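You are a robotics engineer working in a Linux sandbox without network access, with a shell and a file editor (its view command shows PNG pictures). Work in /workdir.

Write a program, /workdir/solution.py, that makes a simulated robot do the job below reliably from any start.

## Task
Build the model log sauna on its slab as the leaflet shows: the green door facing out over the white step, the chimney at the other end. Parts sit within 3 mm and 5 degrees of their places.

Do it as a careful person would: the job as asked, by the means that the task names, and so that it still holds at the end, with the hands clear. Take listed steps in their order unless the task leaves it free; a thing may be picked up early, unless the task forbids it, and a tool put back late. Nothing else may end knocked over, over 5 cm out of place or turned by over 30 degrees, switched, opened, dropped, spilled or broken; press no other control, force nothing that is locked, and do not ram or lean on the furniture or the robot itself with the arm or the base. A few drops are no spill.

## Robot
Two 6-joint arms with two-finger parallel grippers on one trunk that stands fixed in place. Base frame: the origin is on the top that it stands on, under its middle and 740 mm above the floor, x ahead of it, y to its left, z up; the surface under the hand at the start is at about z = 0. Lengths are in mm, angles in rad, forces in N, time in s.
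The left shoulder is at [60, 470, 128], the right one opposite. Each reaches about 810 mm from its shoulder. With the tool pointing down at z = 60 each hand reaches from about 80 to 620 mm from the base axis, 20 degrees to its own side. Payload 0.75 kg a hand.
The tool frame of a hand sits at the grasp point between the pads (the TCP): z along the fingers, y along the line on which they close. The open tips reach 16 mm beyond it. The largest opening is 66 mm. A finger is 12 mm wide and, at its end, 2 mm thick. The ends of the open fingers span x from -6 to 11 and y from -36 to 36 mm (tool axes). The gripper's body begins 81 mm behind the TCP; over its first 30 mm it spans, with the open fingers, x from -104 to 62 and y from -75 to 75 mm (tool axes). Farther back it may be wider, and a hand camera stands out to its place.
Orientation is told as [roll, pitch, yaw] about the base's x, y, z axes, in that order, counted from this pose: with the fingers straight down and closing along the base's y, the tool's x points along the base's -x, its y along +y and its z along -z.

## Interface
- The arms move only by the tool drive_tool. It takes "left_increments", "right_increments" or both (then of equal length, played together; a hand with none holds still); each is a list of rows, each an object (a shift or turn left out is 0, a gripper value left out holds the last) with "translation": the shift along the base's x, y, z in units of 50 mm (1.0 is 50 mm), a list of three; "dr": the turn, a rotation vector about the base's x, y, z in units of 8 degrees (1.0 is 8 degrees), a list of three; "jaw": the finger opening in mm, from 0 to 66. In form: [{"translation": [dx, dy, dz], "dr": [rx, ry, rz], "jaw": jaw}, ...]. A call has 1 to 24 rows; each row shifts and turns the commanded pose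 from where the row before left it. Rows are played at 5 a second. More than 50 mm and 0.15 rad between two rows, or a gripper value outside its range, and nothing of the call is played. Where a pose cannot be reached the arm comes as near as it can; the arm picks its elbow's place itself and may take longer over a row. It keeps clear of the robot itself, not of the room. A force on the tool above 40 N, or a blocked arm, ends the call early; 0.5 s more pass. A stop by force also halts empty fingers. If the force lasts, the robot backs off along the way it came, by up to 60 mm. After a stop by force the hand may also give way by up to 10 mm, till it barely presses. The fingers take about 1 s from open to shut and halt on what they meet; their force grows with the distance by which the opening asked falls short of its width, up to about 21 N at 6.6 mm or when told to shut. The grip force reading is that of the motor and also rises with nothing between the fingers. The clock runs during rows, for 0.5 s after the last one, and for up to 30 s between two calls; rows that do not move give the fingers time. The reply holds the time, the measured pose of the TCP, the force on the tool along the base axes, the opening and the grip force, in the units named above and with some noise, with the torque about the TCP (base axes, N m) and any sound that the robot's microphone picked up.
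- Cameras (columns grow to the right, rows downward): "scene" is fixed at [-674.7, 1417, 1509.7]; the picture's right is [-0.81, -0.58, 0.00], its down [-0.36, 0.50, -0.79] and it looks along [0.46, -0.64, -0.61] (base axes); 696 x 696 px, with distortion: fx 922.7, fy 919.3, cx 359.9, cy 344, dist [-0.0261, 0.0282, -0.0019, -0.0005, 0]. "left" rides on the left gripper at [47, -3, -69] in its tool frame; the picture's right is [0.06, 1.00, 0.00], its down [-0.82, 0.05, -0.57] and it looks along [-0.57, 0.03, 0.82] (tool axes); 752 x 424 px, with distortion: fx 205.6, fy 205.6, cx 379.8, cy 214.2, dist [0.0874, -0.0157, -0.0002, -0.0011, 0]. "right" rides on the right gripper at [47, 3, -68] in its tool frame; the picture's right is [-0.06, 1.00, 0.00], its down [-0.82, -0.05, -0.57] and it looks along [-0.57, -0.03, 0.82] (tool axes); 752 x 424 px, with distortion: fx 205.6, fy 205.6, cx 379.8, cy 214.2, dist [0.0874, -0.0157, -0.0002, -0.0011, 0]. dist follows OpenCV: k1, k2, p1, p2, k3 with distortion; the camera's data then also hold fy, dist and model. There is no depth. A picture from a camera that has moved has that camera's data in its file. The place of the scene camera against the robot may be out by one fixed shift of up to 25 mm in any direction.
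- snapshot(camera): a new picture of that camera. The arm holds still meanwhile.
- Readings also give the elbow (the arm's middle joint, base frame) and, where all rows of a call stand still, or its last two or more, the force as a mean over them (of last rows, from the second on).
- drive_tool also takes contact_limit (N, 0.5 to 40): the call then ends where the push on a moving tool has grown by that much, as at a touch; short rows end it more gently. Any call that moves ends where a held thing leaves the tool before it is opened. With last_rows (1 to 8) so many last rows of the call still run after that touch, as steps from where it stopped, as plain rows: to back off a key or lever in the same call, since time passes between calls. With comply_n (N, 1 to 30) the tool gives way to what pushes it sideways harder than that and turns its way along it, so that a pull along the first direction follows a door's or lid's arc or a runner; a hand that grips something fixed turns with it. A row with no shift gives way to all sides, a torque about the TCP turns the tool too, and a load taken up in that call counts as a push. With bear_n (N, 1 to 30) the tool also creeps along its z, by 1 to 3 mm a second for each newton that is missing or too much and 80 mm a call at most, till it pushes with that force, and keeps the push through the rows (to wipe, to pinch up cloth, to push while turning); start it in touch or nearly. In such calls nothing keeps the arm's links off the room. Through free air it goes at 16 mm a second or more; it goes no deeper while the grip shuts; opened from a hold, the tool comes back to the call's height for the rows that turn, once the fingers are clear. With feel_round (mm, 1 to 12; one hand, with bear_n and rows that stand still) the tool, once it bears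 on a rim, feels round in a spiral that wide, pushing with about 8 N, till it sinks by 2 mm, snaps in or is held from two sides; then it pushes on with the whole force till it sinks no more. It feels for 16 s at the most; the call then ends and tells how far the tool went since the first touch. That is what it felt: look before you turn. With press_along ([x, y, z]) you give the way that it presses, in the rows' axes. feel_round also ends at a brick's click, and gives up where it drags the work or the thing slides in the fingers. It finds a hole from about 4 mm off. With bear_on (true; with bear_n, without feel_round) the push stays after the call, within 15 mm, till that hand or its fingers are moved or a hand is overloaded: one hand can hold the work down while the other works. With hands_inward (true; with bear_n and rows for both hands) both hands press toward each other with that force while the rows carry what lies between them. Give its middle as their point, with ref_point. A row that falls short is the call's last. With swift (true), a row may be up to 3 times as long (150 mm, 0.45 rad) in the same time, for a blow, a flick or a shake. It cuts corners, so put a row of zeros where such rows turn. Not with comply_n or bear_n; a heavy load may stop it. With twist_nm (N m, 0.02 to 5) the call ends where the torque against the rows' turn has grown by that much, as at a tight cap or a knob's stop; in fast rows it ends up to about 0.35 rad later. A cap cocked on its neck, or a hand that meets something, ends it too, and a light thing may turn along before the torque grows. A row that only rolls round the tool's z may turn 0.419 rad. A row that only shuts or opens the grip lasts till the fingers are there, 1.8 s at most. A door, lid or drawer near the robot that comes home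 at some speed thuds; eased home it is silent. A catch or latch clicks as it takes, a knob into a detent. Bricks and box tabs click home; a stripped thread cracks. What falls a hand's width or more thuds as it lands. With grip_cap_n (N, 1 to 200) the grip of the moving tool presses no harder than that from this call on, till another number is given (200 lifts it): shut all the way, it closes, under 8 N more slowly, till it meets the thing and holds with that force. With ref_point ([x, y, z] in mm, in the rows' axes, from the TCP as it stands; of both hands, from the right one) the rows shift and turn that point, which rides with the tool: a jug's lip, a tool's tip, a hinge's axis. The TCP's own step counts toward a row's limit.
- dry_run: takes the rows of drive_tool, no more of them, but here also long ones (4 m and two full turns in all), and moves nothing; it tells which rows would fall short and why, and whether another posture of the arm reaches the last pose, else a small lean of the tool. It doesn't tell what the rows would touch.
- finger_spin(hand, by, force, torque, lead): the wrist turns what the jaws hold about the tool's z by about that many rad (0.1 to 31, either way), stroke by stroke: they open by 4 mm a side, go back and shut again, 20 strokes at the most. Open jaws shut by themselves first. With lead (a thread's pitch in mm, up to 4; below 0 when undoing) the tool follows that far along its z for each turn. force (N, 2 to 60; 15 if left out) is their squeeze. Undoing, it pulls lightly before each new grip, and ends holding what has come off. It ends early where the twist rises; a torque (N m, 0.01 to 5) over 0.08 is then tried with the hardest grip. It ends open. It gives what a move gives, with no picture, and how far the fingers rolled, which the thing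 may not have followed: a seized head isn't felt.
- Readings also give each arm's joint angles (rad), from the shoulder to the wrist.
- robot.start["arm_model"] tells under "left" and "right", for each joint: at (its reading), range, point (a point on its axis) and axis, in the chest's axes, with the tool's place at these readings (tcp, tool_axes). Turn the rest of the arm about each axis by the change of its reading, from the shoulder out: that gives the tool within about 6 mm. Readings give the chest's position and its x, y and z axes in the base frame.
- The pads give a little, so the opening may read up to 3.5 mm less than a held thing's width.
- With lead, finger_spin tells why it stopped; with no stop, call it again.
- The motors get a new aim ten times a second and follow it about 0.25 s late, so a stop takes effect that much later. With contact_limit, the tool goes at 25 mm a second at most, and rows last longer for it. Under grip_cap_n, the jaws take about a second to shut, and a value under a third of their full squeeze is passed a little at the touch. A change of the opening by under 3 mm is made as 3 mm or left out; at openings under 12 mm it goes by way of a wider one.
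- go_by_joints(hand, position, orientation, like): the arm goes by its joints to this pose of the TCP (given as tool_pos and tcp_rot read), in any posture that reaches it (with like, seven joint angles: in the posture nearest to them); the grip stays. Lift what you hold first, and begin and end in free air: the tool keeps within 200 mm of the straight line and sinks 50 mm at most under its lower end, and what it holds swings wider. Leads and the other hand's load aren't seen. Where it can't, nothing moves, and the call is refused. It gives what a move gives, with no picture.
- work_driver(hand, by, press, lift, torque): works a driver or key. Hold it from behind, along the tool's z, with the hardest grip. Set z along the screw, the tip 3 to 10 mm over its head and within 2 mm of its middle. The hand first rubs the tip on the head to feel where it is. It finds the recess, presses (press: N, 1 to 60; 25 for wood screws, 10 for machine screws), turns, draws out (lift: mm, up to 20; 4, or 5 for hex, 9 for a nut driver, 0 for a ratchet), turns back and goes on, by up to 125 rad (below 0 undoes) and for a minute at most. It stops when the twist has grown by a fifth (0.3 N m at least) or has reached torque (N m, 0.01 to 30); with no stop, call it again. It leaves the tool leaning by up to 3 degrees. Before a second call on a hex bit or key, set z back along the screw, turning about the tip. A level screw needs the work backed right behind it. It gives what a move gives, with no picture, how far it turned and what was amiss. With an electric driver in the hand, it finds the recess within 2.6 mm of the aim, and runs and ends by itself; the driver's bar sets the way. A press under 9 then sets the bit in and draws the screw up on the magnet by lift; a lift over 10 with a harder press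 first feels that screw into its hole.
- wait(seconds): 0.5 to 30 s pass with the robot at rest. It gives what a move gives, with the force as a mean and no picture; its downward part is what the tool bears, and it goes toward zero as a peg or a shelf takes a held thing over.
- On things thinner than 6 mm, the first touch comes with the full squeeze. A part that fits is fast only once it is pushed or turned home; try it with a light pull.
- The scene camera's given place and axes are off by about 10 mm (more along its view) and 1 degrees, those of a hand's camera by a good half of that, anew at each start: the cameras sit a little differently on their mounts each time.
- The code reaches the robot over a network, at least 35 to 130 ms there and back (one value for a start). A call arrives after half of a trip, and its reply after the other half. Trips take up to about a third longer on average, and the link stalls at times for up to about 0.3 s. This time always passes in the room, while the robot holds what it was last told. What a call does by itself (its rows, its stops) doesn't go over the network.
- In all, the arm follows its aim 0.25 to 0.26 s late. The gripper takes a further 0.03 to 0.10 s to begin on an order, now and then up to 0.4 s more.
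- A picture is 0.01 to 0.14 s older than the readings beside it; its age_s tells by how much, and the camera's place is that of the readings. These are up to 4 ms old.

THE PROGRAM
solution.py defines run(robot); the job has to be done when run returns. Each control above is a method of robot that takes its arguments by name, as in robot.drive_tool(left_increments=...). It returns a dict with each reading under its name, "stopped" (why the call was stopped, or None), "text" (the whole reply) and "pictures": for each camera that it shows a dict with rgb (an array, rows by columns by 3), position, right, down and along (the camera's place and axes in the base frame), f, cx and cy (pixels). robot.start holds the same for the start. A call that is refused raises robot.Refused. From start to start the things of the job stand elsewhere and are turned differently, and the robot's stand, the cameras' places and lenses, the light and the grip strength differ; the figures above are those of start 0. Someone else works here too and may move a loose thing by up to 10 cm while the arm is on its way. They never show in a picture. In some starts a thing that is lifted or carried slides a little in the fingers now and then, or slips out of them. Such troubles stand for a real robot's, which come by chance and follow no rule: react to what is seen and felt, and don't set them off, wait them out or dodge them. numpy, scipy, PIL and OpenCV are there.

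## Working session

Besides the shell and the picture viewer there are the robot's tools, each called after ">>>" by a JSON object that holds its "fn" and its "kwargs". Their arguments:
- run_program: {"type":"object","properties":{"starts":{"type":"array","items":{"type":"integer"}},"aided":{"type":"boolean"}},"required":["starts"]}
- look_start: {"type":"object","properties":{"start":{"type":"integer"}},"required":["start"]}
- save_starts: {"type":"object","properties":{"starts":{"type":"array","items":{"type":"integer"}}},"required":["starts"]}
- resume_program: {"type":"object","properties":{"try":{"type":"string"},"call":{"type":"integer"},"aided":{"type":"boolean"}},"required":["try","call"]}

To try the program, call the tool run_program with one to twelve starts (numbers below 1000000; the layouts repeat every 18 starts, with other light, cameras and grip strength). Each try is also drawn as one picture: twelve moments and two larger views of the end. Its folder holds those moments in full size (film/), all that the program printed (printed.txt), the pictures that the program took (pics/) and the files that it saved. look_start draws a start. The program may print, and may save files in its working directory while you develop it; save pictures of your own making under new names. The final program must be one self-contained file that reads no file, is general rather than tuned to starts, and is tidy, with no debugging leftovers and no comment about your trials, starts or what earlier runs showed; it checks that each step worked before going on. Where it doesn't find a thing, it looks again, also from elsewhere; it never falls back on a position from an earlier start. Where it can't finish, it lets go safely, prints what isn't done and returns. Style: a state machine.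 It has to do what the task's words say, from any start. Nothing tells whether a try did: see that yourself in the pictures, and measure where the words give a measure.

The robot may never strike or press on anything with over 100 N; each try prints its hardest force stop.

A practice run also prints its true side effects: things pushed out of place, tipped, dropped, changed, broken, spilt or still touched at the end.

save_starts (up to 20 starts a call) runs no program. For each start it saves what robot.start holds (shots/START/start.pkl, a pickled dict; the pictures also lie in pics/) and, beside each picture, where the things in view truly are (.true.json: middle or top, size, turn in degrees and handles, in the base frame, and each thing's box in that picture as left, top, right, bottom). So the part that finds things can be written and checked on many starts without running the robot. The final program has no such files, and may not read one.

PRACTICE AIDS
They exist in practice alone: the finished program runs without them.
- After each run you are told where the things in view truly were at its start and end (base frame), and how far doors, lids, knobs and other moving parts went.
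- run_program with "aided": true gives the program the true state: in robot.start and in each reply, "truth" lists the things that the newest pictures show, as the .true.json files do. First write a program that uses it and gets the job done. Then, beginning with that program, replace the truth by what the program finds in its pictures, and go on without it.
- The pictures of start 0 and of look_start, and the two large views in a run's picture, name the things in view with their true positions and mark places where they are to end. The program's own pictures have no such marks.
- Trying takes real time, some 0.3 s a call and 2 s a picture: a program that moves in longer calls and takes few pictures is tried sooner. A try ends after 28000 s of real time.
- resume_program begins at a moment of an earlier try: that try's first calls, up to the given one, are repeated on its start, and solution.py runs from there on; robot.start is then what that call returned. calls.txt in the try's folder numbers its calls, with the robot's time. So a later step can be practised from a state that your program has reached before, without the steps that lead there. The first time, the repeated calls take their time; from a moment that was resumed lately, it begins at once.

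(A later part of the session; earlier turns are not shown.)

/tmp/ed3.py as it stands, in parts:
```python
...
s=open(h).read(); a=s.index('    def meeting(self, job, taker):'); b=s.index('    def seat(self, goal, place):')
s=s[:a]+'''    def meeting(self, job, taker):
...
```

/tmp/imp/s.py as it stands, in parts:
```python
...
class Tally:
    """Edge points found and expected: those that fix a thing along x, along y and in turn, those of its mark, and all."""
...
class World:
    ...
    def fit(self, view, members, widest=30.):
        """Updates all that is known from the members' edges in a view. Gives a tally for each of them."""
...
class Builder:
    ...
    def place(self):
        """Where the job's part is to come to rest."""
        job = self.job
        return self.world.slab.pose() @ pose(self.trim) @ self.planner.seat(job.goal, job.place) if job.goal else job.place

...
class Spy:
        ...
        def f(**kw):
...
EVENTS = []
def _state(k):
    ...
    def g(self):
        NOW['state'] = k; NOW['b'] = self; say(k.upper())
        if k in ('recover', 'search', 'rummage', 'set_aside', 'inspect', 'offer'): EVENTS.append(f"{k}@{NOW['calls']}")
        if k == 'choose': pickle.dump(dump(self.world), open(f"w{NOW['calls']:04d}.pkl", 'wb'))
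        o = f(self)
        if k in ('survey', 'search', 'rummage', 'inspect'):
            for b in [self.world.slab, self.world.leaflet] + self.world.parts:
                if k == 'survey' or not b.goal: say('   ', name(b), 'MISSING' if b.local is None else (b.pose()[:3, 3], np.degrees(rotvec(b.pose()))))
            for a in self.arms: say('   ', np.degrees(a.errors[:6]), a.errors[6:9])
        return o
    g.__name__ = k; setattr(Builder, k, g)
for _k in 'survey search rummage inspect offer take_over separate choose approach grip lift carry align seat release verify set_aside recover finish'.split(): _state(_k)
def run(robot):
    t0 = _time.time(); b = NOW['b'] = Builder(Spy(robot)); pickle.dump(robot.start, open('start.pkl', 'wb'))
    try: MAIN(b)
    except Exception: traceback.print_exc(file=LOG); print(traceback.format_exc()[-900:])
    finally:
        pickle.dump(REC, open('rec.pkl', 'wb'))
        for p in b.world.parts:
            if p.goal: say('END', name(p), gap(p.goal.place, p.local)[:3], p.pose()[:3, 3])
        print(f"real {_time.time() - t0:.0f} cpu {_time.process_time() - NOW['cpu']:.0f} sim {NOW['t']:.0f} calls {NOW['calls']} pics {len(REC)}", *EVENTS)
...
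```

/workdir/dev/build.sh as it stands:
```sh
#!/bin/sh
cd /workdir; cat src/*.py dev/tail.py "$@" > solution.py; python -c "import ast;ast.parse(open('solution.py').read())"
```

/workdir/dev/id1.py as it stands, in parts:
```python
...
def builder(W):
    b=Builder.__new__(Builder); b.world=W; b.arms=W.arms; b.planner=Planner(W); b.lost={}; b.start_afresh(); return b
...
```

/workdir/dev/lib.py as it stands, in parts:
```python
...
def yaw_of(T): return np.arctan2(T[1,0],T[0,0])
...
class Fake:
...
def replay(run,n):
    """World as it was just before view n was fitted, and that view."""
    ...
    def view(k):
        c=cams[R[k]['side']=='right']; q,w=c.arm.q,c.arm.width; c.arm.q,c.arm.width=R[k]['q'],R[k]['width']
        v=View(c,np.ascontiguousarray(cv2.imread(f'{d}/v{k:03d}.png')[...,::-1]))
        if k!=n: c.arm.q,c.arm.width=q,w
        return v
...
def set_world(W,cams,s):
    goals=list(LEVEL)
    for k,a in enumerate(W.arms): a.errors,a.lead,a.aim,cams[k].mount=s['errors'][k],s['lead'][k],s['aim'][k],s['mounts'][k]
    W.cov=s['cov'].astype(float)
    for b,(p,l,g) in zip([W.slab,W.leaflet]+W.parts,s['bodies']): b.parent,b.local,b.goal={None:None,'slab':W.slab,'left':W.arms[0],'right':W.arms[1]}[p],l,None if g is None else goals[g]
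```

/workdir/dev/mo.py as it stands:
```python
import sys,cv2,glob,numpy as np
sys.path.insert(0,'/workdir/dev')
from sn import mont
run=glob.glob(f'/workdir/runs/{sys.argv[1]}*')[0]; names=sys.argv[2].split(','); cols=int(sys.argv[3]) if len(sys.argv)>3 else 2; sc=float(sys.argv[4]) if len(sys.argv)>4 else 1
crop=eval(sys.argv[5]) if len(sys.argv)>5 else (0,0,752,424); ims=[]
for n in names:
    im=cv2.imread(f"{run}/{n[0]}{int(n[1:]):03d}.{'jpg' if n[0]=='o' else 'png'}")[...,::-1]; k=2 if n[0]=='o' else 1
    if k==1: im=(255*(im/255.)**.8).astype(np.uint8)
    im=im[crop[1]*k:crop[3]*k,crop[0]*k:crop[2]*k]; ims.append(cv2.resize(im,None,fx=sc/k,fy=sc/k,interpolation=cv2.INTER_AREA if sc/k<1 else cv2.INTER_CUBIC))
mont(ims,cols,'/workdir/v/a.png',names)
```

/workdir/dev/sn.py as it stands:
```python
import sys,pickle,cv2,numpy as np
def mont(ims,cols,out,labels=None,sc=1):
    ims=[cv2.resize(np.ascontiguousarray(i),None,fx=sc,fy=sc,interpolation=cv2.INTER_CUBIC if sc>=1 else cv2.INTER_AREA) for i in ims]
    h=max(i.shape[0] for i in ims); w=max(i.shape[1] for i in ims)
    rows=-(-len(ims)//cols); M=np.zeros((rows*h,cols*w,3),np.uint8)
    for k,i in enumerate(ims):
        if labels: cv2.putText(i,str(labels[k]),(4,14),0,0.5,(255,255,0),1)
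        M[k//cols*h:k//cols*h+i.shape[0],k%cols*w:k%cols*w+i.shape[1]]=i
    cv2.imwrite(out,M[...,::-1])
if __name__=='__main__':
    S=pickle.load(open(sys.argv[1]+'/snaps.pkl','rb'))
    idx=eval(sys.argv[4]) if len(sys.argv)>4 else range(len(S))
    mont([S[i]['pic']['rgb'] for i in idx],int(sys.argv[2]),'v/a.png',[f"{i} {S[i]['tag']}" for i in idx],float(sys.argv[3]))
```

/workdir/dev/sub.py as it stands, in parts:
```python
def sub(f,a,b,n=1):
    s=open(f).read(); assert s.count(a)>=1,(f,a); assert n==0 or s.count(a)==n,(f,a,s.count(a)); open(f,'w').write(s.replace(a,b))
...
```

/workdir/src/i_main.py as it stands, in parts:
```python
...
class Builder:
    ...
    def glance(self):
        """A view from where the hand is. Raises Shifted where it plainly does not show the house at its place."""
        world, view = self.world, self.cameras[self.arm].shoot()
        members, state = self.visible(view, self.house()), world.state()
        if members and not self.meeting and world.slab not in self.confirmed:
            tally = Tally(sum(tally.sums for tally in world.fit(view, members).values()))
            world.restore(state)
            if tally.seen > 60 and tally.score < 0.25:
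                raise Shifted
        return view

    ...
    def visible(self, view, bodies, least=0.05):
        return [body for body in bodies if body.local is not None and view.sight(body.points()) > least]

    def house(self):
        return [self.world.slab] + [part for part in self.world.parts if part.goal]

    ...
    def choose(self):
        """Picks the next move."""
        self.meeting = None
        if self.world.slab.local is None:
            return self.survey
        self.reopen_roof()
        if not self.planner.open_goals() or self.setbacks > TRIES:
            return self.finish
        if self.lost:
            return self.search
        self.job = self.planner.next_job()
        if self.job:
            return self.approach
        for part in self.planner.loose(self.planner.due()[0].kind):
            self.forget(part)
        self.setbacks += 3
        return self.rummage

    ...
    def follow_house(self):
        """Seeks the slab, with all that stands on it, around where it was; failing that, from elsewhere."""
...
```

```bash
cd /workdir && cat dev/lib.py dev/sv1.py dev/sv2.py dev/la1.py; cat dev/sub.py; cat dev/L
```

```text
import pickle,sys,json,time,glob
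exec(''.join(open(f).read() for f in sorted(glob.glob('/workdir/src/[a-h]_*.py'))))
np.set_printoptions(precision=2,suppress=True,linewidth=200)
sys.path.insert(0,'/workdir/dev')
from sn import mont
KIND={'slate slab':'slab','long log':'long','short log':'short','door log':'door','gable':'gable','ridge beam':'beam','model roof':'roof','model chimney':'chimney'}
REST={'long':11.7,'short':11.7,'door':11.7,'beam':8.5}
def yaw_of(T): return np.arctan2(T[1,0],T[0,0])
def wrap(a,p=2*np.pi): return (a+p/2)%p-p/2
def truth_bodies(things):
    out=[]
    for t in things:
        k=KIND.get(t['name'])
        if k:
            T=flat(t['centre'][0],t['centre'][1],REST.get(k,0),np.radians(t['yaw']))
            if k=='door': T=T@pose((0,1.5,0))
            out.append([k,T])
    return out
def truth(s): return truth_bodies(json.load(open(f'/workdir/shots/{s%18}/pics/000_scene.true.json'))['things'])
def cam_pose(p):
    U,_,V=np.linalg.svd(np.c_[p['right'],p['down'],p['along']]); return pose(p['position'],U@V)
def prep(p): return p['rgb'].astype(np.float32)+BLACK_LEVEL
def draw(rgb,o,sc=2,crop=None,gain=1.3):
    im=cv2.resize((255*(rgb/255.)**(1/gain)).astype(np.uint8),None,fx=sc,fy=sc,interpolation=cv2.INTER_CUBIC)
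    for i in range(len(o.pixel)):
        p=(o.pixel[i]+.5)*sc-.5
        w=o.weight[i] if hasattr(o,'weight') else 1
        if hasattr(o,'offset') and w>0:
            q=p+o.offset[i]*o.normal[i]*sc; cv2.line(im,tuple(np.round(p*16).astype(int).tolist()),tuple(np.round(q*16).astype(int).tolist()),(255,0,255),1,cv2.LINE_8,4)
        cv2.circle(im,tuple(np.round(p*16).astype(int).tolist()),16,(0,255,0) if w>.5 else (0,255,255) if w>0 else (255,0,0),-1,cv2.LINE_8,4)
    if crop: im=im[crop[1]*sc:crop[3]*sc,crop[0]*sc:crop[2]*sc]
    return np.ascontiguousarray(im)
class Fake:
    def __init__(s,start): s.start=start
def load(run):
    st=pickle.load(open(f'/workdir/runs/{run}/start.pkl','rb')); S=pickle.load(open(f'/workdir/runs/{run}/snaps.pkl','rb')); r=Fake(st)
    arms=[Arm(r,h) for h in('left','right')]; cams={a.side:Camera(r,a) for a in arms}; V=[]
    for x in S:
        c=cams[x['hand']]; c.arm.q=x['q']; c.arm.width=x['width']; V.append(View(c,x['pic']['rgb']))
    for c in cams.values(): c.calibrate([v for v in V if v.camera is c])
    return World(arms),V,truth(int(run.split('start')[1]))
SURVEYS=sorted(p.split('/')[-2] for p in glob.glob('/workdir/runs/*/start.pkl'))
def load_cal(run):
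    W,V,B=load(run)
    for a,e in zip(W.arms,pickle.load(open(f'/workdir/runs/{run}/errors.pkl','rb'))): a.errors=np.r_[e[:-6],np.zeros(6)]
    return W,V,B
def DEBUG(*a): pass
def report(W,B):
    out=[]
    for p in [W.slab]+W.parts:
        if p.local is None: out.append(p.kind+':MISSING'); continue
        T=p.pose(); k,X=min(B,key=lambda b:np.linalg.norm(b[1][:2,3]-T[:2,3])); D=inv(inv(B[0][1])@X)@inv(W.slab.pose())@T if p is not W.slab else inv(X)@T
        per=dict(door=2,roof=2,slab=2,chimney=.5).get(k,1)*np.pi
        out.append(f"{p.kind[:2]}{'' if k==p.kind else '!='+k.upper()} {np.linalg.norm(D[:2,3]):.0f}/{np.degrees(wrap(yaw_of(D),per)):.0f}")
    return ', '.join(out)
def replay(run,n):
    """World as it was just before view n was fitted, and that view."""
    d=glob.glob(f'/workdir/runs/{run}*')[0]; R=pickle.load(open(d+'/rec.pkl','rb')); r=Fake(pickle.load(open(d+'/start.pkl','rb')))
    arms=[Arm(r,h) for h in('left','right')]; cams=[Camera(r,a) for a in arms]; W=World(arms); x=R[n]; set_world(W,cams,x['world'])
    def view(k):
        c=cams[R[k]['side']=='right']; q,w=c.arm.q,c.arm.width; c.arm.q,c.arm.width=R[k]['q'],R[k]['width']
        v=View(c,np.ascontiguousarray(cv2.imread(f'{d}/v{k:03d}.png')[...,::-1]))
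        if k!=n: c.arm.q,c.arm.width=q,w
        return v
    W.view,W.R,W.cams=view,R,cams
    return W,view(n)
def set_world(W,cams,s):
    goals=list(LEVEL)
    for k,a in enumerate(W.arms): a.errors,a.lead,a.aim,cams[k].mount=s['errors'][k],s['lead'][k],s['aim'][k],s['mounts'][k]
    W.cov=s['cov'].astype(float)
    for b,(p,l,g) in zip([W.slab,W.leaflet]+W.parts,s['bodies']): b.parent,b.local,b.goal={None:None,'slab':W.slab,'left':W.arms[0],'right':W.arms[1]}[p],l,None if g is None else goals[g]
"""replays the survey of recorded runs; prints door/short guesses"""
exec(open('dev/lib.py').read()); exec(open('src/i_main.py').read())
def survey(run, verbose=False):
    d=glob.glob(f'/workdir/runs/{run}*')[0]; R=pickle.load(open(d+'/rec.pkl','rb')); b=Builder(Fake(pickle.load(open(d+'/start.pkl','rb'))))
    def sweep(arm):
        out=[]
        for k in range(20):
            if R[k]['side']==arm.side:
                arm.q,arm.width=R[k]['q'],R[k]['width']; out.append(View(b.cameras[arm],np.ascontiguousarray(cv2.imread(f'{d}/v{k:03d}.png')[...,::-1])))
        return out
    b.sweep=sweep; b.go=lambda *a,**k:None; b.survey(); return b,truth(int(d.split('start')[1]))
if __name__=='__main__':
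    _trials=trials; V=len(sys.argv)==2
    def trials(world,views,kind,T):
        for tally,fitted in _trials(world,views,kind,T):
            if V and kind in('door','short') and tally.score>.5: print('   ',kind,fitted[:2,3],round(np.degrees(yaw_of(fitted))),f'score {tally.score:.2f} mark {tally.mark:.2f}/{tally.sums[3,1]:.0f} seen {tally.seen:.0f}')
            yield tally,fitted
    for run in sys.argv[1:]:
        t=time.time(); b,B=survey(run); print(run,round(time.time()-t),report(b.world,B),flush=True)
"""slab stage of the survey, with prints"""
exec(open('dev/lib.py').read()); exec(open('src/i_main.py').read())
def setup(run):
    d=glob.glob(f'/workdir/runs/{run}*')[0]; R=pickle.load(open(d+'/rec.pkl','rb')); b=Builder(Fake(pickle.load(open(d+'/start.pkl','rb')))); V=[]
    for k in range(20):
        arm=b.arms[R[k]['side']=='right']; arm.q,arm.width=R[k]['q'],R[k]['width']; V.append(View(b.cameras[arm],np.ascontiguousarray(cv2.imread(f'{d}/v{k:03d}.png')[...,::-1])))
    for c,M in zip(b.cameras.values(),R[25]['world']['mounts']): c.mount=M
    return b,V,R
if __name__=='__main__':
    b,V,R=setup(sys.argv[1]); W=b.world
    _trials=trials
    def trials(world,views,kind,T):
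        for tally,fitted in _trials(world,views,kind,T):
            print('   ',kind,T[:2,3],round(np.degrees(yaw_of(T))),'->',fitted[:2,3],round(np.degrees(yaw_of(fitted))),f'score {tally.score:.2f} mark {tally.mark:.2f} seen {tally.seen:.0f}')
            yield tally,fitted
    for k,v in enumerate(V):
        if W.slab.local is None: print('view',k); find(W,[v],[W.slab],0.8)
    print(W.slab.pose()[:3,3])
    f=W.fit
    def fit(v,m,*a):
        t=f(v,m,*a); print('  fit',V.index(v),[f'{x.score:.2f}/{x.seen:.0f}' for x in t.values()],np.degrees(v.arm.errors[:6]).round(1),v.arm.errors[6:9].round(1)); return t
    W.fit=fit
    for v in V: W.check(v,[W.slab],0.7,40)
exec(open('dev/id1.py').read().split("if __name__")[0])
run=sys.argv[1]; R=pickle.load(open(f'runs/{run}/rec.pkl','rb')); W,v=replay(run,int(sys.argv[2])); b=builder(W); b.cameras=dict(zip(W.arms,W.cams))
S=W.slab.pose()
pts=[apply(S,p) for p in((0,0,30),(55,8,78),(-55,8,78),(0,-62,66),(0,78,106),(0,8,126),(0,60,167))]+[np.array(p,float) for p in((90,0,12),(100,-90,12),(120,200,12),(60,300,12),(200,470,12),(0,200,12),(600,470,12),(650,0,12),(600,-600,12),(300,-620,12),(520,200,12))]
for first in (0,1):
  for p in pts[:7] if first else pts:
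    b.arm=W.arms[first]
    for a in W.arms: a.q=a.joints(mirrored(a,PARKED))
    out=[]
    def shoot_from(T):
        a=b.arm; T=a.within_reach(T); path=route(a,T,hand(OPEN),b.planner.relief()); over=max(map(a.overreach,path)); q5=max(a.joints(X)[4] for X in path); q5m=min(a.joints(X)[4] for X in path)
        a.q=a.joints(T); cam=b.cameras[a]; E=T@cam.mount; px=cam.lens.project(apply(inv(E),p)); d=E[:3,3]-p
        out.append(f"[{a.side[0]} n{len(path)} over{over:.0f} q5 {q5m:.1f}-{q5:.1f} px{px.round().astype(int).tolist()} clr{sample(cam.clear(66),px[None])[0]:.0f} d{np.linalg.norm(d):.0f} el{np.degrees(np.arcsin(d[2]/np.linalg.norm(d))):.0f} az{np.degrees(np.arctan2(d[1],d[0])):.0f}]"); return 1
    b.shoot_from=shoot_from; b.go=lambda *a,**k:None
    for c in W.cams: c.shoot=lambda:out.append('NONE')
    t=time.time(); b.look_around(p,SIDE_LOOKS if first else ALL_ROUND); print(p.round(),f'{time.time()-t:.1f}s',*out)
def sub(f,a,b,n=1):
    s=open(f).read(); assert s.count(a)>=1,(f,a); assert n==0 or s.count(a)==n,(f,a,s.count(a)); open(f,'w').write(s.replace(a,b))
sh,c,k,e,w,g,h,m=['/workdir/src/'+x+'.py' for x in 'b_shapes c_edges d_kin e_arm f_world g_find h_plan i_main'.split()]
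#!/bin/sh
# usage: L RUN A B
grep -v "  fit\|glide\|settle\|lower\|^\[.*\]     \|  go " runs/$1/log.txt | awk -F'[][ ]+' -v a=$2 -v b=$3 '$2>=a && $2<=b' | cut -c1-${4:-200}
```

```bash
cd /workdir && python - <<'E'
exec(open('dev/sub.py').read())
sub('dev/tail.py',"'survey search rummage inspect offer","'survey search follow_house rummage inspect offer")
sub('dev/tail.py',"if k in ('recover', 'search',","if k in ('follow_house', 'recover', 'search',")
sub('dev/tail.py',"        o = f(self)\n        if k in ('survey', 'search',","        if k in ('choose', 'rummage', 'inspect') and _time.time() - NOW['t0'] > 3500: EVENTS.append('WALLCAP'); return self.finish\n        o = f(self)\n        if k in ('survey', 'follow_house', 'search',")
sub('dev/tail.py',"t0 = _time.time(); b =","t0 = NOW['t0'] = _time.time(); b =")
sub('dev/sv1.py',"for tally,fitted in _trials","for tally,first,fitted in _trials"); sub('dev/sv1.py',"yield tally,fitted","yield tally,first,fitted")
sub('dev/sv2.py',"for tally,fitted in _trials","for tally,first,fitted in _trials"); sub('dev/sv2.py',"yield tally,fitted","yield tally,first,fitted")
E
dev/build.sh; mkdir -p /tmp/imp; cd /tmp/imp && cp /workdir/solution.py s.py && python -c "import s; print('ok')"
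cd /workdir; export OMP_NUM_THREADS=1 OPENBLAS_NUM_THREADS=1
(python dev/sv1.py 023_start225 023_start220 > /tmp/sv_a.txt 2>&1 &) ; python dev/sv1.py 023_start221 023_start222; sleep 15; cat /tmp/sv_a.txt
```

```text
ok
023_start221 67 sl 3/0, lo 3/-1, lo 2/-1, lo 2/-0, lo 1/-0, lo 2/-0, lo 1/-0, do 4/-1, do 3/-0, sh 3/-0, sh 2/-0, ga 4/0, ga 3/-0, be 4/-0, ro 4/-0, ch 2/-1
023_start222 73 sl 1/1, lo 1/-1, lo 2/0, lo 1/-1, lo 1/-1, lo 1/-0, lo 1/0, do 2/-1, do 2/0, sh 3/-1, sh 3/-0, ga 4/-0, ga 2/0, be 2/-0, ro 2/-0, ch 1/-1
023_start225 81 sl 4/0, lo 1/0, lo 1/0, lo 1/0, lo 0/-0, lo 1/-0, lo 1/-1, do 0/-0, do 1/-0, sh 0/-0, sh 1/-0, ga 0/-0, ga 1/0, be 0/0, ro 0/-0, ch 1/0
023_start220 74 sl 3/-0, lo 1/1, lo 1/0, lo 2/1, lo 2/0, lo 1/-0, lo 2/-0, do 3/1, do 3/1, sh 2/1, sh 2/0, ga 2/0, ga 3/-0, be 3/0, ro 2/0, ch 2/0
```

```bash
cd /workdir && cat dev/id1.py | head -30; dev/L 023_start220 0 140 170 | head -80
```

```text
"""identify() on recorded views: RUN first last"""
exec(open('dev/lib.py').read()); exec(open('src/i_main.py').read())
def builder(W):
    b=Builder.__new__(Builder); b.world=W; b.arms=W.arms; b.planner=Planner(W); b.lost={}; b.start_afresh(); return b
def show(p): return 'MISSING' if p.local is None else f"{apply(p.pose(),p.shape.middle)} x {p.pose()[:3,0]} z {p.pose()[:3,2]} roll {np.degrees(p.roll()):.0f} goal {bool(p.goal)}"
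def spy(b):
    f=b.measure
    def g(part,views):
        T=None if part.local is None else part.pose(); o=f(part,views)
        if T is not None: print('   guess',apply(T,part.shape.middle),f'roll {np.degrees(roll_of(T)):.0f} -> {o[0].score:.2f}/{o[0].seen:.0f} net {o[0].net:.0f} house {o[1].net:.0f}',show(part))
        else: print('   alone',round(o[1].net))
        return o
    b.measure=g
if __name__=='__main__':
    run,a,z=sys.argv[1],int(sys.argv[2]),int(sys.argv[3]); W,v=replay(run,z); V=[W.view(k) for k in range(a,z+1)]; b=builder(W); spy(b)
    if len(sys.argv)>5: b.forget(W.parts[int(sys.argv[5])]); b.lost={}
    miss=b.missing(); t=time.time(); pt=eval(sys.argv[4]); b.identify(V,None if pt is None else np.array(pt,float)); print(round(time.time()-t),'s')
    for p in miss: print(p.kind,show(p))
    if b.missing(): print(clues(W,V,{p.kind for p in b.missing()}))
[   0    0.0] SURVEY
[  66  126.8] CHOOSE
[  66  126.8] JOB lo1 right cost 0.3 lean 0 at [0.  0.  0.5] from [ 327.9 -146.7   11.8] to goal [55.  8. 30.]
[  66  126.8] APPROACH
[  70  166.2]   FORGET lo2 [ 347.  -255.1   11.6]
[  70  166.2] SEARCH
[  83  197.4]   LOCATE lo2 10 True (array([ 347. , -255.1,   11.7]), 'z axis', array([ 0.,  0., 10.]))
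[  83  197.4] CHOOSE
[  83  197.4] JOB lo1 right cost 0.3 lean 0 at [0.  0.  0.5] from [ 328.  -146.8   12.3] to goal [55.  8. 30.]
[  83  197.4] APPROACH
[  86  230.5] GRIP
[  91  236.3]   jaws 0 19.0
[  91  236.3] LIFT
[  94  238.7]   load True in hand [0.4 0.1 0.7 0.  0.4 0. ] to seat  w 19.0
[  94  238.7] CARRY
[  95  241.3] ALIGN
[  97  242.4]   load True in hand [0.4 0.2 0.6 0.  0.5 0. ] to seat [-0.6 -2.7 42.9 -2.5  1.7  0.1] w 19.0
[ 112  254.0]   load True in hand [ 0.2  0.2  1.5 -0.   0.2  0. ] to seat [ 0.8  1.  12.2  0.3 -0.8 -0. ] w 19.0
[ 126  264.7]   load True in hand [ 0.3  0.3  2.2  0.   1.6 -0.3] to seat [ 1.3  0.8 10.1 -0.9  2.3 -0.3] w 19.0
[ 133  269.9]   load True in hand [-0.   0.3  2.1  0.1  1.8 -0.2] to seat [ 0.6 -0.  10.3  1.4  0.8  0.2] w 19.0
[ 133  269.9] SEAT
[ 136  272.8] ALIGN
[ 138  273.8]   load True in hand [-0.2  0.3  2.1  0.2  2.  -0.2] to seat [ 0.5 -0.6 10.9  1.1  1.   0.4] w 19.0
```

```bash
cd /workdir && cat > dev/gl1.py <<'E'
"""glance() on recorded views"""
exec(open('dev/id1.py').read().split("if __name__")[0])
for run in sys.argv[1:]:
    W,v=replay(run,20); R=W.R; b=builder(W); out=[]; low=[]; t=time.time()
    for k,x in enumerate(R[:140]):
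        if x['state'] in('approach','lift','align'):
            set_world(W,W.cams,x['world']); v=W.view(k); v.arm.q,v.arm.width=x['q'],x['width']
            members=b.visible(v,b.house())
            if members:
                tally=Tally(sum(t.sums for t in W.fit(v,members).values())); out.append((k,x['state'],tally.score,tally.seen))
    print(run,len(out),f'{time.time()-t:.0f}s',' '.join(f'v{k}:{s[:2]}:{a:.2f}/{n:.0f}' for k,s,a,n in out if a<.5 and n>20),flush=True)
E
export OMP_NUM_THREADS=1 OPENBLAS_NUM_THREADS=1
(python dev/gl1.py 023_start22{1,2,3,4,6} 023_start231 > /tmp/gl_a.txt 2>&1 &) ; python dev/gl1.py 023_start220 023_start22{7,8,9} 023_start230; sleep 20; cat /tmp/gl_a.txt
```

```text
023_start220 79 18s v25:ap:0.24/76 v27:al:0.02/123 v28:al:-0.08/112 v29:al:-0.06/103 v30:al:0.08/108 v31:al:0.09/105 v32:al:0.05/109 v36:ap:-0.29/168 v37:li:-0.02/128 v38:al:0.08/122 v39:al:-0.02/112 v40:al:0.07/111 v41:al:0.03/106 v42:al:-0.04/112 v43:al:-0.06/104 v44:al:-0.04/108 v48:ap:-0.27/176 v49:li:-0.11/139 v50:al:0.02/136 v51:al:-0.00/110 v52:al:0.05/121 v53:al:0.07/106 v54:al:0.06/110 v55:al:0.06/230 v56:al:0.03/122 v58:ap:0.09/148 v59:li:0.10/120 v60:al:0.25/142 v61:al:0.01/133 v62:al:0.05/132 v63:al:0.24/136 v64:al:0.13/136 v68:ap:-0.24/247 v69:li:-0.03/169 v70:al:-0.02/206 v71:al:-0.20/139 v72:al:-0.15/137 v73:al:-0.21/140 v74:al:-0.11/134 v75:al:-0.20/139 v79:al:0.10/231 v80:al:-0.02/231 v81:al:-0.12/226 v85:al:0.45/337 v86:al:0.11/213 v87:al:0.13/219 v91:ap:-0.02/352 v92:li:-0.05/304 v93:al:0.20/277 v94:al:0.21/266 v98:ap:-0.06/350 v99:li:0.32/299 v100:al:0.14/268 v101:al:0.19/230 v102:al:0.18/199 v106:ap:-0.11/364 v107:li:-0.12/339 v108:al:-0.14/307 v109:al:0.34/209 v111:ap:0.14/41 v116:ap:0.11/48 v117:li:0.18/49 v121:al:0.40/194 v122:al:0.28/174 v124:ap:0.12/90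 v125:li:0.09/90 v126:al:0.31/214 v127:al:0.22/181 v128:al:0.30/201 v129:al:0.27/156 v130:al:0.28/174 v131:al:0.36/176 v132:al:0.33/176 v133:al:0.41/208 v135:ap:-0.11/138 v137:al:0.42/181 v138:al:0.25/168 v139:al:0.25/145
023_start227 48 18s v68:ap:0.34/107 v69:li:0.37/103
023_start228 51 18s 
023_start229 67 25s v50:ap:0.35/38 v51:li:0.50/30
023_start230 54 23s 
023_start221 52 21s 
023_start222 47 20s 
023_start223 49 19s 
023_start224 48 18s 
023_start226 48 22s 
```

```bash
cd /workdir && grep -n "fit v2[0-9]\|fit v3[0-6]\|^\[[ 0-9.]*\] [A-Z_]*$" runs/023_start220/log.txt | awk -F: '$1<200' | cut -c1-150 | awk '{k=$0; sub(/^[0-9]*:/,"",k); print k}' | uniq -w 26 | head -60; python dev/mo.py 023_start220 v20,v21,v22,v23,v24,v25,v27,v33,v34 3 0.7 2>&1 | tail -1
```

```text
[   0    0.0] SURVEY
[  66  126.8] CHOOSE
[  66  126.8] APPROACH
[  70  166.2]   fit v20 lo1:0.95/121 lo2:0.36/76 view [ 0.  -0.   0.4  0.1 -0.1 -0. ]
[  70  166.2] SEARCH
[  83  197.4]   fit v21 sh9:0.90/56 ga10:0.96/52 view [-0.  0. -0. -0. -0.  0.]
[  83  197.4]   fit v22 sl:0.93/122 lo1:0.83/60 ga10:0.93/141 view [-0.2  0.1 -0.1 -0.  -0.1  0. ]
[  83  197.4]   fit v23 sl:0.90/84 lo1:0.93/38 sh8:0.77/87 view [-0.   0.1  0.  -0.   0.  -0. ]
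[  83  197.4]   fit v24 lo1:0.75/78 ga10:0.90/115 view [ 0. -0. -0.  0. -0. -0.]
[  83  197.4]   fit v21 lo2:0.98/96 view [-0.  0. -0. -0. -0.  0.]
[  83  197.4]   fit v22 lo2:0.93/94 view [-0.  0. -0. -0. -0. -0.]
[  83  197.4]   fit v23 lo2:0.93/91 view [ 0.1  0.1  0.  -0.   0.  -0. ]
[  83  197.4]   fit v21 sl:0.96/118 view [-0.1 -0.1  0.   0.  -0.1  0. ]
[  83  197.4]   fit v22 sl:0.92/121 view [-0.2  0.1 -0.  -0.  -0.   0. ]
[  83  197.4]   fit v23 sl:0.92/83 view [-0.   0.1 -0.  -0.   0.  -0. ]
[  83  197.4]   fit v24 sl:0.94/144 view [-0.1 -0.   0.   0.  -0.   0. ]
[  83  197.4]   fit v21 sl:0.96/118 lo2:0.96/93 view [-0.1 -0.1 -0.   0.  -0.   0. ]
[  83  197.4]   fit v22 sl:0.92/122 lo2:0.90/95 view [-0.1 -0.  -0.1 -0.  -0.   0. ]
[  83  197.4]   fit v23 sl:0.93/84 lo2:0.96/90 view [ 0.1  0.1 -0.  -0.   0.  -0. ]
[  83  197.4]   fit v24 sl:0.94/145 lo2:0.90/65 view [ 0.  -0.2 -0.1  0.   0.   0. ]
[  83  197.4]   fit v21 sl:0.96/118 lo2:0.96/93 view [-0.1 -0.1  0.   0.  -0.1  0. ]
[  83  197.4]   fit v22 sl:0.91/122 lo2:0.90/96 view [-0.  -0.1 -0.1 -0.  -0.   0. ]
[  83  197.4]   fit v23 sl:0.93/85 lo2:0.94/90 view [ 0.1  0.1 -0.  -0.   0.  -0. ]
[  83  197.4]   fit v24 sl:0.95/145 lo2:0.90/61 view [ 0.  -0.1 -0.1  0.   0.   0. ]
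[  83  197.4]   fit v21 sl:0.96/118 lo2:0.00/0 view [-0.1 -0.1  0.   0.  -0.1  0. ]
[  83  197.4]   fit v22 sl:0.87/114 lo2:0.24/13 view [-0.1  0.1 -0.  -0.  -0.1  0. ]
[  83  197.4]   fit v23 sl:0.86/64 lo2:0.20/23 view [-0.1  0.1 -0.  -0.  -0.  -0. ]
[  83  197.4]   fit v24 sl:0.91/142 lo2:0.00/9 view [-0.1 -0.   0.1  0.  -0.   0. ]
[  83  197.4]   fit v21 sl:0.96/118 lo2:0.00/0 view [-0.1 -0.1  0.   0.  -0.1  0. ]
[  83  197.4]   fit v22 sl:0.88/113 lo2:0.35/13 view [-0.1  0.1 -0.  -0.  -0.1  0. ]
[  83  197.4]   fit v23 sl:0.86/64 lo2:0.24/27 view [-0.1  0.  -0.  -0.  -0.  -0. ]
[  83  197.4]   fit v24 sl:0.92/142 lo2:0.06/9 view [-0.1 -0.   0.1  0.  -0.   0. ]
[  83  197.4]   fit v21 sl:0.75/91 lo2:0.07/41 view [-0.1 -0.1  0.   0.  -0.   0. ]
[  83  197.4]   fit v22 sl:0.83/111 lo2:0.16/34 view [-0.2  0.1 -0.1 -0.  -0.1  0. ]
[  83  197.4]   fit v23 sl:0.78/77 lo2:0.13/35 view [-0.1  0.1 -0.  -0.   0.  -0. ]
[  83  197.4]   fit v24 sl:0.83/132 lo2:0.20/38 view [-0.1 -0.   0.   0.  -0.   0. ]
[  83  197.4]   fit v21 sl:0.72/88 lo2:0.10/47 view [-0.1 -0.1  0.   0.  -0.   0. ]
[  83  197.4]   fit v22 sl:0.82/111 lo2:0.11/38 view [-0.2  0.1 -0.1 -0.  -0.1  0. ]
[  83  197.4]   fit v23 sl:0.77/76 lo2:0.06/34 view [-0.1  0.1 -0.  -0.  -0.  -0. ]
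[  83  197.4]   fit v24 sl:0.83/131 lo2:0.21/39 view [-0.1 -0.   0.   0.  -0.   0. ]
[  83  197.4]   fit v21 sl:0.96/118 lo2:0.97/94 view [-0.1 -0.1  0.   0.  -0.1  0. ]
[  83  197.4]   fit v22 sl:0.92/123 lo2:0.88/96 view [-0.1  0.  -0.1 -0.  -0.   0. ]
[  83  197.4]   fit v23 sl:0.91/84 lo2:0.94/92 view [ 0.   0.1 -0.1 -0.   0.  -0. ]
[  83  197.4]   fit v24 sl:0.94/145 lo2:0.91/95 view [ 0.  -0.1 -0.1  0.   0.   0. ]
[  83  197.4]   fit v21 sl:0.96/118 lo2:0.89/94 view [-0.1 -0.1 -0.   0.  -0.1  0. ]
[  83  197.4]   fit v22 sl:0.92/120 lo2:0.84/94 view [-0.2  0.1  0.  -0.  -0.1  0. ]
[  83  197.4]   fit v23 sl:0.91/84 lo2:0.82/91 view [ 0.1  0.1 -0.1 -0.   0.  -0. ]
[  83  197.4]   fit v24 sl:0.94/144 lo2:0.65/94 view [-0.2  0.2  0.2  0.  -0.   0. ]
[  83  197.4]   fit v21 sl:0.96/118 lo2:0.81/78 view [-0.1 -0.1 -0.   0.  -0.1  0. ]
[  83  197.4]   fit v22 sl:0.92/121 lo2:0.82/93 view [-0.1  0.1 -0.  -0.  -0.   0. ]
[  83  197.4]   fit v23 sl:0.89/85 lo2:0.85/90 view [ 0.2  0.1 -0.1 -0.   0.  -0.1]
[  83  197.4]   fit v24 sl:0.94/144 lo2:0.63/96 view [-0.2  0.2  0.2  0.  -0.   0. ]
[  83  197.4]   fit v21 sl:0.96/118 lo2:0.93/73 view [-0.1 -0.1  0.   0.  -0.1  0. ]
[  83  197.4]   fit v22 sl:0.92/120 lo2:0.76/91 view [-0.2  0.1 -0.  -0.  -0.1  0. ]
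[  83  197.4]   fit v23 sl:0.90/84 lo2:0.67/90 view [ 0.2  0.1 -0.1 -0.   0.  -0. ]
[  83  197.4]   fit v24 sl:0.92/144 lo2:0.66/99 view [-0.3  0.3  0.2  0.  -0.   0. ]
[  83  197.4] CHOOSE
[  83  197.4] APPROACH
[  86  230.5]   fit v25 lo1:0.99/121 lo2:0.46/94 view [ 0. -0. -0.  0. -0.  0.]
[  86  230.5] GRIP
```

View /workdir/v/a.png

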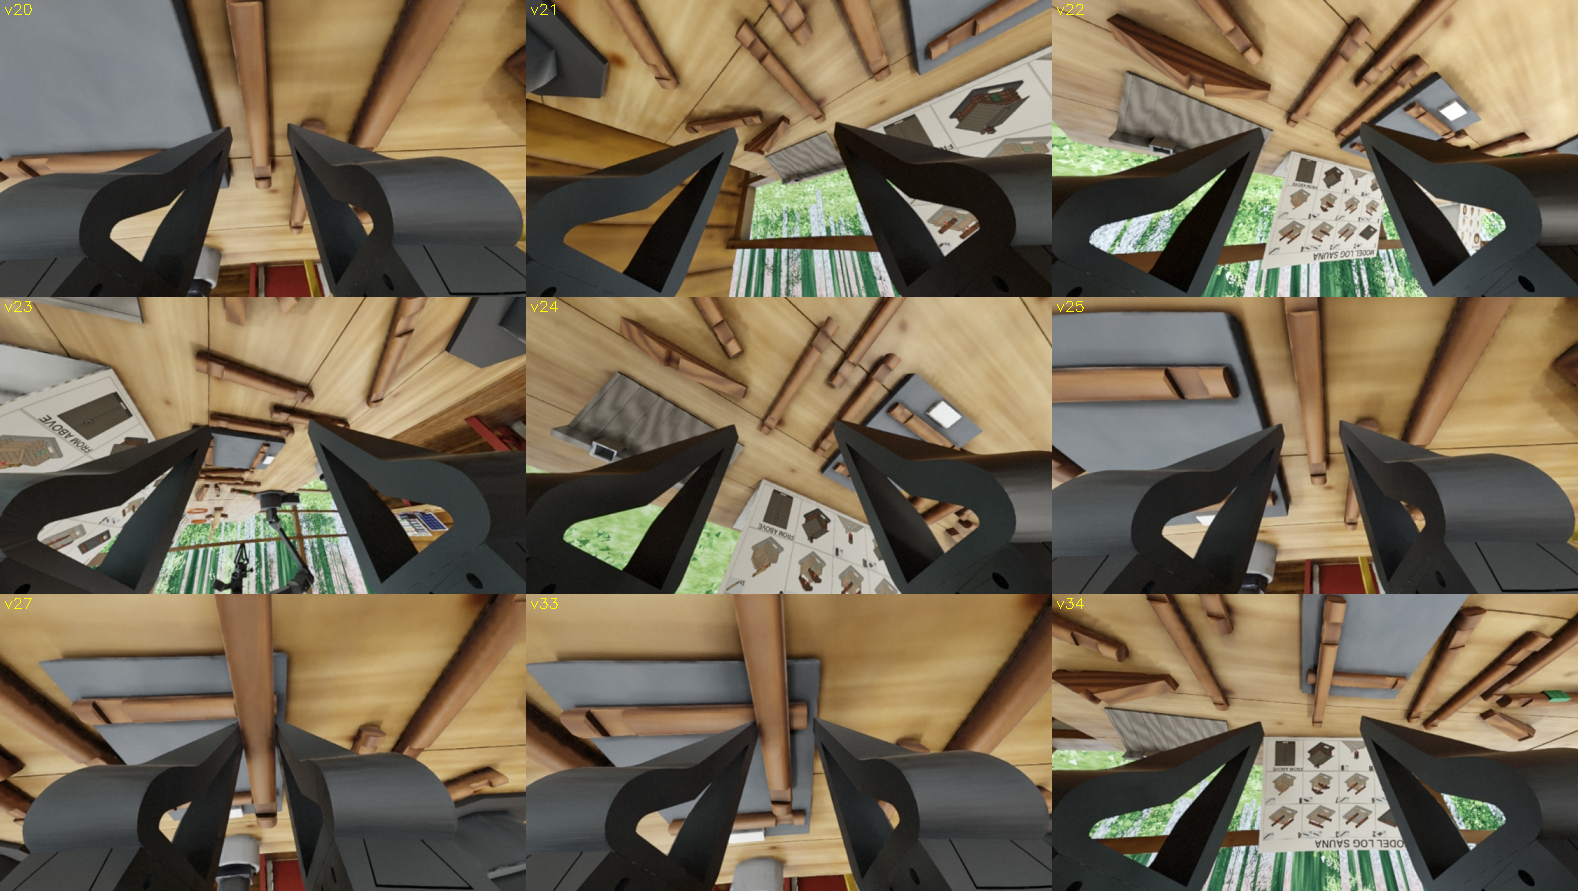

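```bash
cd /workdir && cat > dev/fh1.py <<'E'
exec(open('dev/id1.py').read().split("if __name__")[0])
run=sys.argv[1]; W,v=replay(run,int(sys.argv[2])); b=builder(W); b.arm=v.arm; b.meeting=None; b.setbacks=1
V=[W.view(int(k)) for k in sys.argv[3].split(',')]; b.look_around=lambda *a:V
print(W.slab.local[:3,3],np.degrees(yaw_of(W.slab.local)))
f=b.measure
def g(part,views):
    T=part.local; o=f(part,views); print('  ',T[:2,3],round(np.degrees(yaw_of(T))),'->',part.local[:2,3],round(np.degrees(yaw_of(part.local))),f'{o[0].score:.2f}/{o[0].seen:.0f}'); return o
b.measure=g
t=time.time(); print(b.follow_house().__name__,W.slab.local[:3,3],np.degrees(yaw_of(W.slab.local)),round(time.time()-t))
E
export OMP_NUM_THREADS=1 OPENBLAS_NUM_THREADS=1
python dev/fh1.py 023_start220 25 34,35; python dev/fh1.py 023_start220 25 21,22,23,24;  python dev/fh1.py 023_start220 27 25,34,35
sed -i 's/b.lost={}; b.start_afresh()/b.lost={}; b.meeting=None; b.start_afresh()/' dev/id1.py; python dev/la1.py 019_start198 95 2>&1 | cut -c1-330 | head -30
```

```text
[343.59 -16.34  -0.15] -89.06418430606135
   [343.59 -16.34] -89 -> [351.85 -11.9 ] -90 -0.11/409
   [270.  -12.5] -90 -> [271.66 -12.26] -90 0.88/318
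   [275.  -12.5] -86 -> [271.7  -12.27] -90 0.88/319
   [265.  -12.5] -94 -> [271.58 -12.27] -90 0.88/322
   [310.  60.] -95 -> [304.4   47.18] -95 0.21/293
   [314.98  59.56] -91 -> [312.34  40.9 ] -90 0.25/315
   [305.02  60.44] -99 -> [301.64  51.19] -97 0.22/291
choose [271.7  -12.28   0.  ] -89.87757563847052 4
[343.59 -16.34  -0.15] -89.06418430606135
   [343.59 -16.34] -89 -> [343.17 -14.28] -89 0.82/462
   [320.   0.] -90 -> [316.92 -14.63] -88 0.31/489
   [325.  -0.] -86 -> [342.55   3.05] -89 0.44/412
   [315.   0.] -94 -> [310.38  -2.75] -96 -0.01/454
   [400. -20.] -90 -> [407.28 -12.28] -89 0.38/375
   [405. -20.] -86 -> [406.31 -13.79] -86 0.37/374
   [395. -20.] -94 -> [407.49 -12.49] -89 0.37/378
choose [343.59 -16.34  -0.15] -89.06418430606135 5
[343.59 -16.34  -0.14] -89.06439385527815
   [343.59 -16.34] -89 -> [335.   -12.76] -89 0.34/399
   [270. -10.] -90 -> [271.98 -11.35] -90 0.96/448
   [275. -10.] -86 -> [270.72  -6.11] -88 0.52/421
   [265. -10.] -94 -> [270.18 -11.42] -92 0.41/434
   [312.5  62.5] -100 -> [311.64  62.98] -100 0.15/307
   [317.42  61.63] -96 -> [316.57  62.43] -95 0.11/320
   [307.58  63.37] -104 -> [307.51  67.82] -105 0.10/304
set_aside [271.92 -11.39   0.01] -89.60529968205685 5
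[314.   8.  30.] 2.9s [l n18 over0 q5 1.5-1.8 px[377, 124] clr1 d260 el55 az59] [l n15 over0 q5 1.1-1.5 px[377, 124] clr1 d260 el55 az119] [l n15 over0 q5 1.1-1.5 px[377, 124] clr1 d260 el55 az179] [l n9 over0 q5 1.5-1.9 px[377, 124] clr1 d260 el85 az-151]
[321. -47.  78.] 3.5s [l n20 over0 q5 1.6-1.8 px[377, 124] clr1 d220 el55 az57] [l n13 over0 q5 1.3-1.8 px[377, 124] clr1 d260 el55 az117] [l n14 over0 q5 1.3-1.8 px[377, 124] clr1 d260 el55 az177] [l n31 over0 q5 1.8-1.8 px[377, 124] clr1 d220 el80 az177]
[322.  63.  78.] 3.0s [l n17 over0 q5 1.7-1.8 px[377, 124] clr1 d260 el55 az48] [l n17 over0 q5 1.2-1.8 px[377, 124] clr1 d260 el55 az123] [l n17 over0 q5 1.2-1.8 px[377, 124] clr1 d260 el55 az-162] [l n7 over0 q5 1.8-2.0 px[377, 124] clr1 d260 el85 az-162]
[252.   9.  66.] 3.4s [l n18 over0 q5 1.6-1.8 px[377, 124] clr1 d260 el55 az38] [l n17 over0 q5 1.2-1.8 px[377, 124] clr1 d260 el55 az113] [l n17 over0 q5 1.2-1.6 px[377, 124] clr1 d220 el55 az-172] [l n10 over0 q5 1.6-2.0 px[377, 124] clr1 d220 el85 az158]
[392.   8. 106.] 3.5s [l n17 over0 q5 1.6-1.8 px[377, 124] clr1 d260 el40 az66] [l n15 over0 q5 1.4-1.7 px[377, 124] clr1 d260 el55 az126] [l n13 over0 q5 1.4-1.8 px[377, 124] clr1 d220 el55 az-174] [l n10 over0 q5 1.8-1.9 px[377, 124] clr1 d220 el80 az66]
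[322.   8. 126.] 3.4s [l n18 over0 q5 1.7-1.9 px[377, 124] clr1 d260 el55 az60] [l n13 over0 q5 1.4-1.9 px[377, 124] clr1 d260 el55 az120] [l n15 over0 q5 1.4-2.0 px[377, 124] clr1 d220 el55 az-165] [l n15 over0 q5 1.9-2.0 px[377, 124] clr1 d220 el70 az120]
[374.   8. 167.] 4.1s [l n17 over0 q5 1.7-1.9 px[377, 124] clr1 d260 el40 az64] [l n14 over0 q5 1.6-1.9 px[377, 124] clr1 d260 el55 az124] [l n14 over0 q5 1.6-1.8 px[377, 124] clr1 d260 el40 az-176] [l n20 over0 q5 1.7-1.9 px[377, 124] clr1 d220 el65 az64]
[90.  0. 12.] 5.1s [l n19 over0 q5 1.5-1.8 px[377, 124] clr1 d260 el55 az19] [l n23 over0 q5 1.1-1.6 px[377, 124] clr1 d320 el55 az94] [l n28 over0 q5 1.1-1.3 px[377, 124] clr1 d260 el25 az139] [l n24 over0 q5 1.2-1.4 px[377, 124] clr1 d260 el80 az34]
[100. -90.  12.] 4.6s [l n22 over0 q5 1.6-1.8 px[377, 124] clr1 d260 el55 az19] [l n15 over0 q5 0.7-1.8 px[377, 124] clr1 d260 el40 az79] [l n33 over0 q5 0.7-1.6 px[377, 124] clr1 d260 el80 az34] [l n36 over0 q5 1.1-1.6 px[377, 124] clr1 d260 el55 az64]
[120. 200.  12.] 2.9s [l n20 over0 q5 1.5-1.8 px[377, 124] clr1 d260 el55 az28] [l n20 over0 q5 1.2-1.5 px[377, 124] clr1 d260 el55 az103] [l n21 over0 q5 1.2-1.5 px[377, 124] clr1 d260 el55 az178] [l n20 over0 q5 1.5-1.6 px[377, 124] clr1 d260 el85 az103]
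[ 60. 300.  12.] 2.9s [l n23 over0 q5 1.6-1.8 px[377, 124] clr1 d260 el55 az15] [l n19 over0 q5 1.4-1.6 px[377, 124] clr1 d220 el70 az75] [l n26 over0 q5 1.4-1.6 px[377, 124] clr1 d260 el55 az165] [l n23 over0 q5 1.6-1.7 px[377, 124] clr1 d260 el85 az90]
[200. 470.  12.] 3.3s [l n24 over0 q5 1.7-1.8 px[377, 124] clr1 d260 el55 az90] [l n24 over0 q5 1.5-1.7 px[377, 124] clr1 d220 el85 az180] [l n25 over0 q5 1.5-1.7 px[377, 124] clr1 d260 el55 az-90] [l n25 over0 q5 1.7-1.8 px[377, 124] clr1 d260 el80 az0]
[  0. 200.  12.] 3.2s [l n20 over0 q5 1.5-1.8 px[377, 124] clr1 d260 el55 az2] [l n20 over0 q5 1.2-1.5 px[377, 124] clr1 d260 el55 az77] [l n21 over0 q5 1.2-1.5 px[377, 124] clr1 d260 el55 az152] [l n18 over0 q5 1.5-1.6 px[377, 124] clr1 d260 el85 az92]
[600. 470.  12.] 3.0s [l n17 over0 q5 1.5-1.8 px[377, 124] clr1 d220 el55 az105] [l n17 over0 q5 1.0-1.6 px[377, 124] clr1 d260 el55 az180] [l n17 over0 q5 1.0-1.7 px[377, 124] clr1 d260 el55 az-105] [l n7 over0 q5 1.7-1.8 px[377, 124] clr1 d260 el85 az-75]
[650.   0.  12.] 3.7s [l n20 over0 q5 1.2-1.8 px[377, 124] clr1 d320 el40 az111] [l n10 over0 q5 0.9-1.2 px[377, 124] clr1 d260 el40 az141] [l n11 over0 q5 0.9-1.2 px[377, 124] clr1 d320 el40 az171] [l n11 over0 q5 0.9-1.2 px[377, 124] clr1 d400 el40 az141]
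[ 600. -600.   12.] 3.4s [r n17 over0 q5 1.5-1.7 px[381, 123] clr1 d260 el55 az91] [r n17 over0 q5 1.0-1.7 px[381, 123] clr1 d260 el55 az166] [r n25 over0 q5 1.0-1.7 px[381, 123] clr1 d220 el85 az-89] [r n21 over0 q5 1.5-1.7 px[381, 123] clr1 d260 el70 az151]
[ 300. -620.   12.] 3.6s [r n20 over0 q5 1.5-1.7 px[381, 123] clr1 d260 el55 az73] [r n21 over0 q5 1.1-1.5 px[381, 123] clr1 d260 el55 az148] [r n19 over0 q5 1.1-1.8 px[381, 123] clr1 d220 el85 az-92] [r n6 over0 q5 1.3-1.4 px[381, 123] clr1 d260 el80 az88]
[520. 200.  12.] 3.3s [l n17 over0 q5 1.6-1.8 px[377, 124] clr1 d260 el55 az75] [l n17 over0 q5 1.0-1.7 px[377, 124] clr1 d260 el55 az150] [l n17 over0 q5 1.0-1.7 px[377, 124] clr1 d260 el55 az-135] [l n7 over0 q5 1.7-1.9 px[377, 124] clr1 d260 el85 az-120]
[314.   8.  30.] 1.7s [r n18 over0 q5 1.5-1.7 px[381, 123] clr1 d320 el55 az-163] [r n23 over0 q5 1.3-1.5 px[381, 123] clr1 d260 el55 az-73]
[321. -47.  78.] 2.2s [r n17 over0 q5 1.4-1.7 px[381, 123] clr1 d260 el55 az-167] [r n22 over0 q5 1.4-1.5 px[381, 123] clr1 d260 el55 az-77]
[322.  63.  78.] 1.9s [r n20 over0 q5 1.5-1.7 px[381, 123] clr1 d260 el55 az-161] [r n20 over0 q5 1.6-1.6 px[381, 123] clr1 d260 el55 az-71]
[252.   9.  66.] 2.0s [r n19 over0 q5 1.3-1.7 px[381, 123] clr1 d220 el55 az-157] [r n22 over0 q5 1.3-1.4 px[381, 123] clr1 d260 el55 az-67]
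[392.   8. 106.] 1.9s [r n19 over0 q5 1.5-1.7 px[381, 123] clr1 d260 el55 az-170] [r n20 over0 q5 1.6-1.7 px[381, 123] clr1 d260 el55 az-80]
[322.   8. 126.] 1.8s [r n19 over0 q5 1.6-1.7 px[381, 123] clr1 d260 el55 az-164] [r n20 over0 q5 1.6-1.7 px[381, 123] clr1 d260 el55 az-74]
[374.   8. 167.] 2.0s [r n19 over0 q5 1.6-1.8 px[381, 123] clr1 d220 el55 az-168] [r n16 over0 q5 1.7-1.8 px[381, 123] clr1 d260 el55 az-93]
```

```bash
cd /workdir && python - <<'E'
exec(open('dev/sub.py').read())
sub(m,"if tally.seen > 60 and tally.score < 0.25:","if tally.seen > 60 and tally.score < 0.4:")
sub(m,"Raises Shifted where it plainly does not show the house at its place.","Raises Shifted if it does not show the house at its place.")
E
dev/build.sh; cd /tmp/imp && cp /workdir/solution.py s.py && python -c "import s; print('ok')"; rm -rf /tmp/src_024; cp -r /workdir/src /tmp/src_024; df -h /workdir | tail -1
```

```text
ok
/dev/vda        252G   12G   70G  15% /
```

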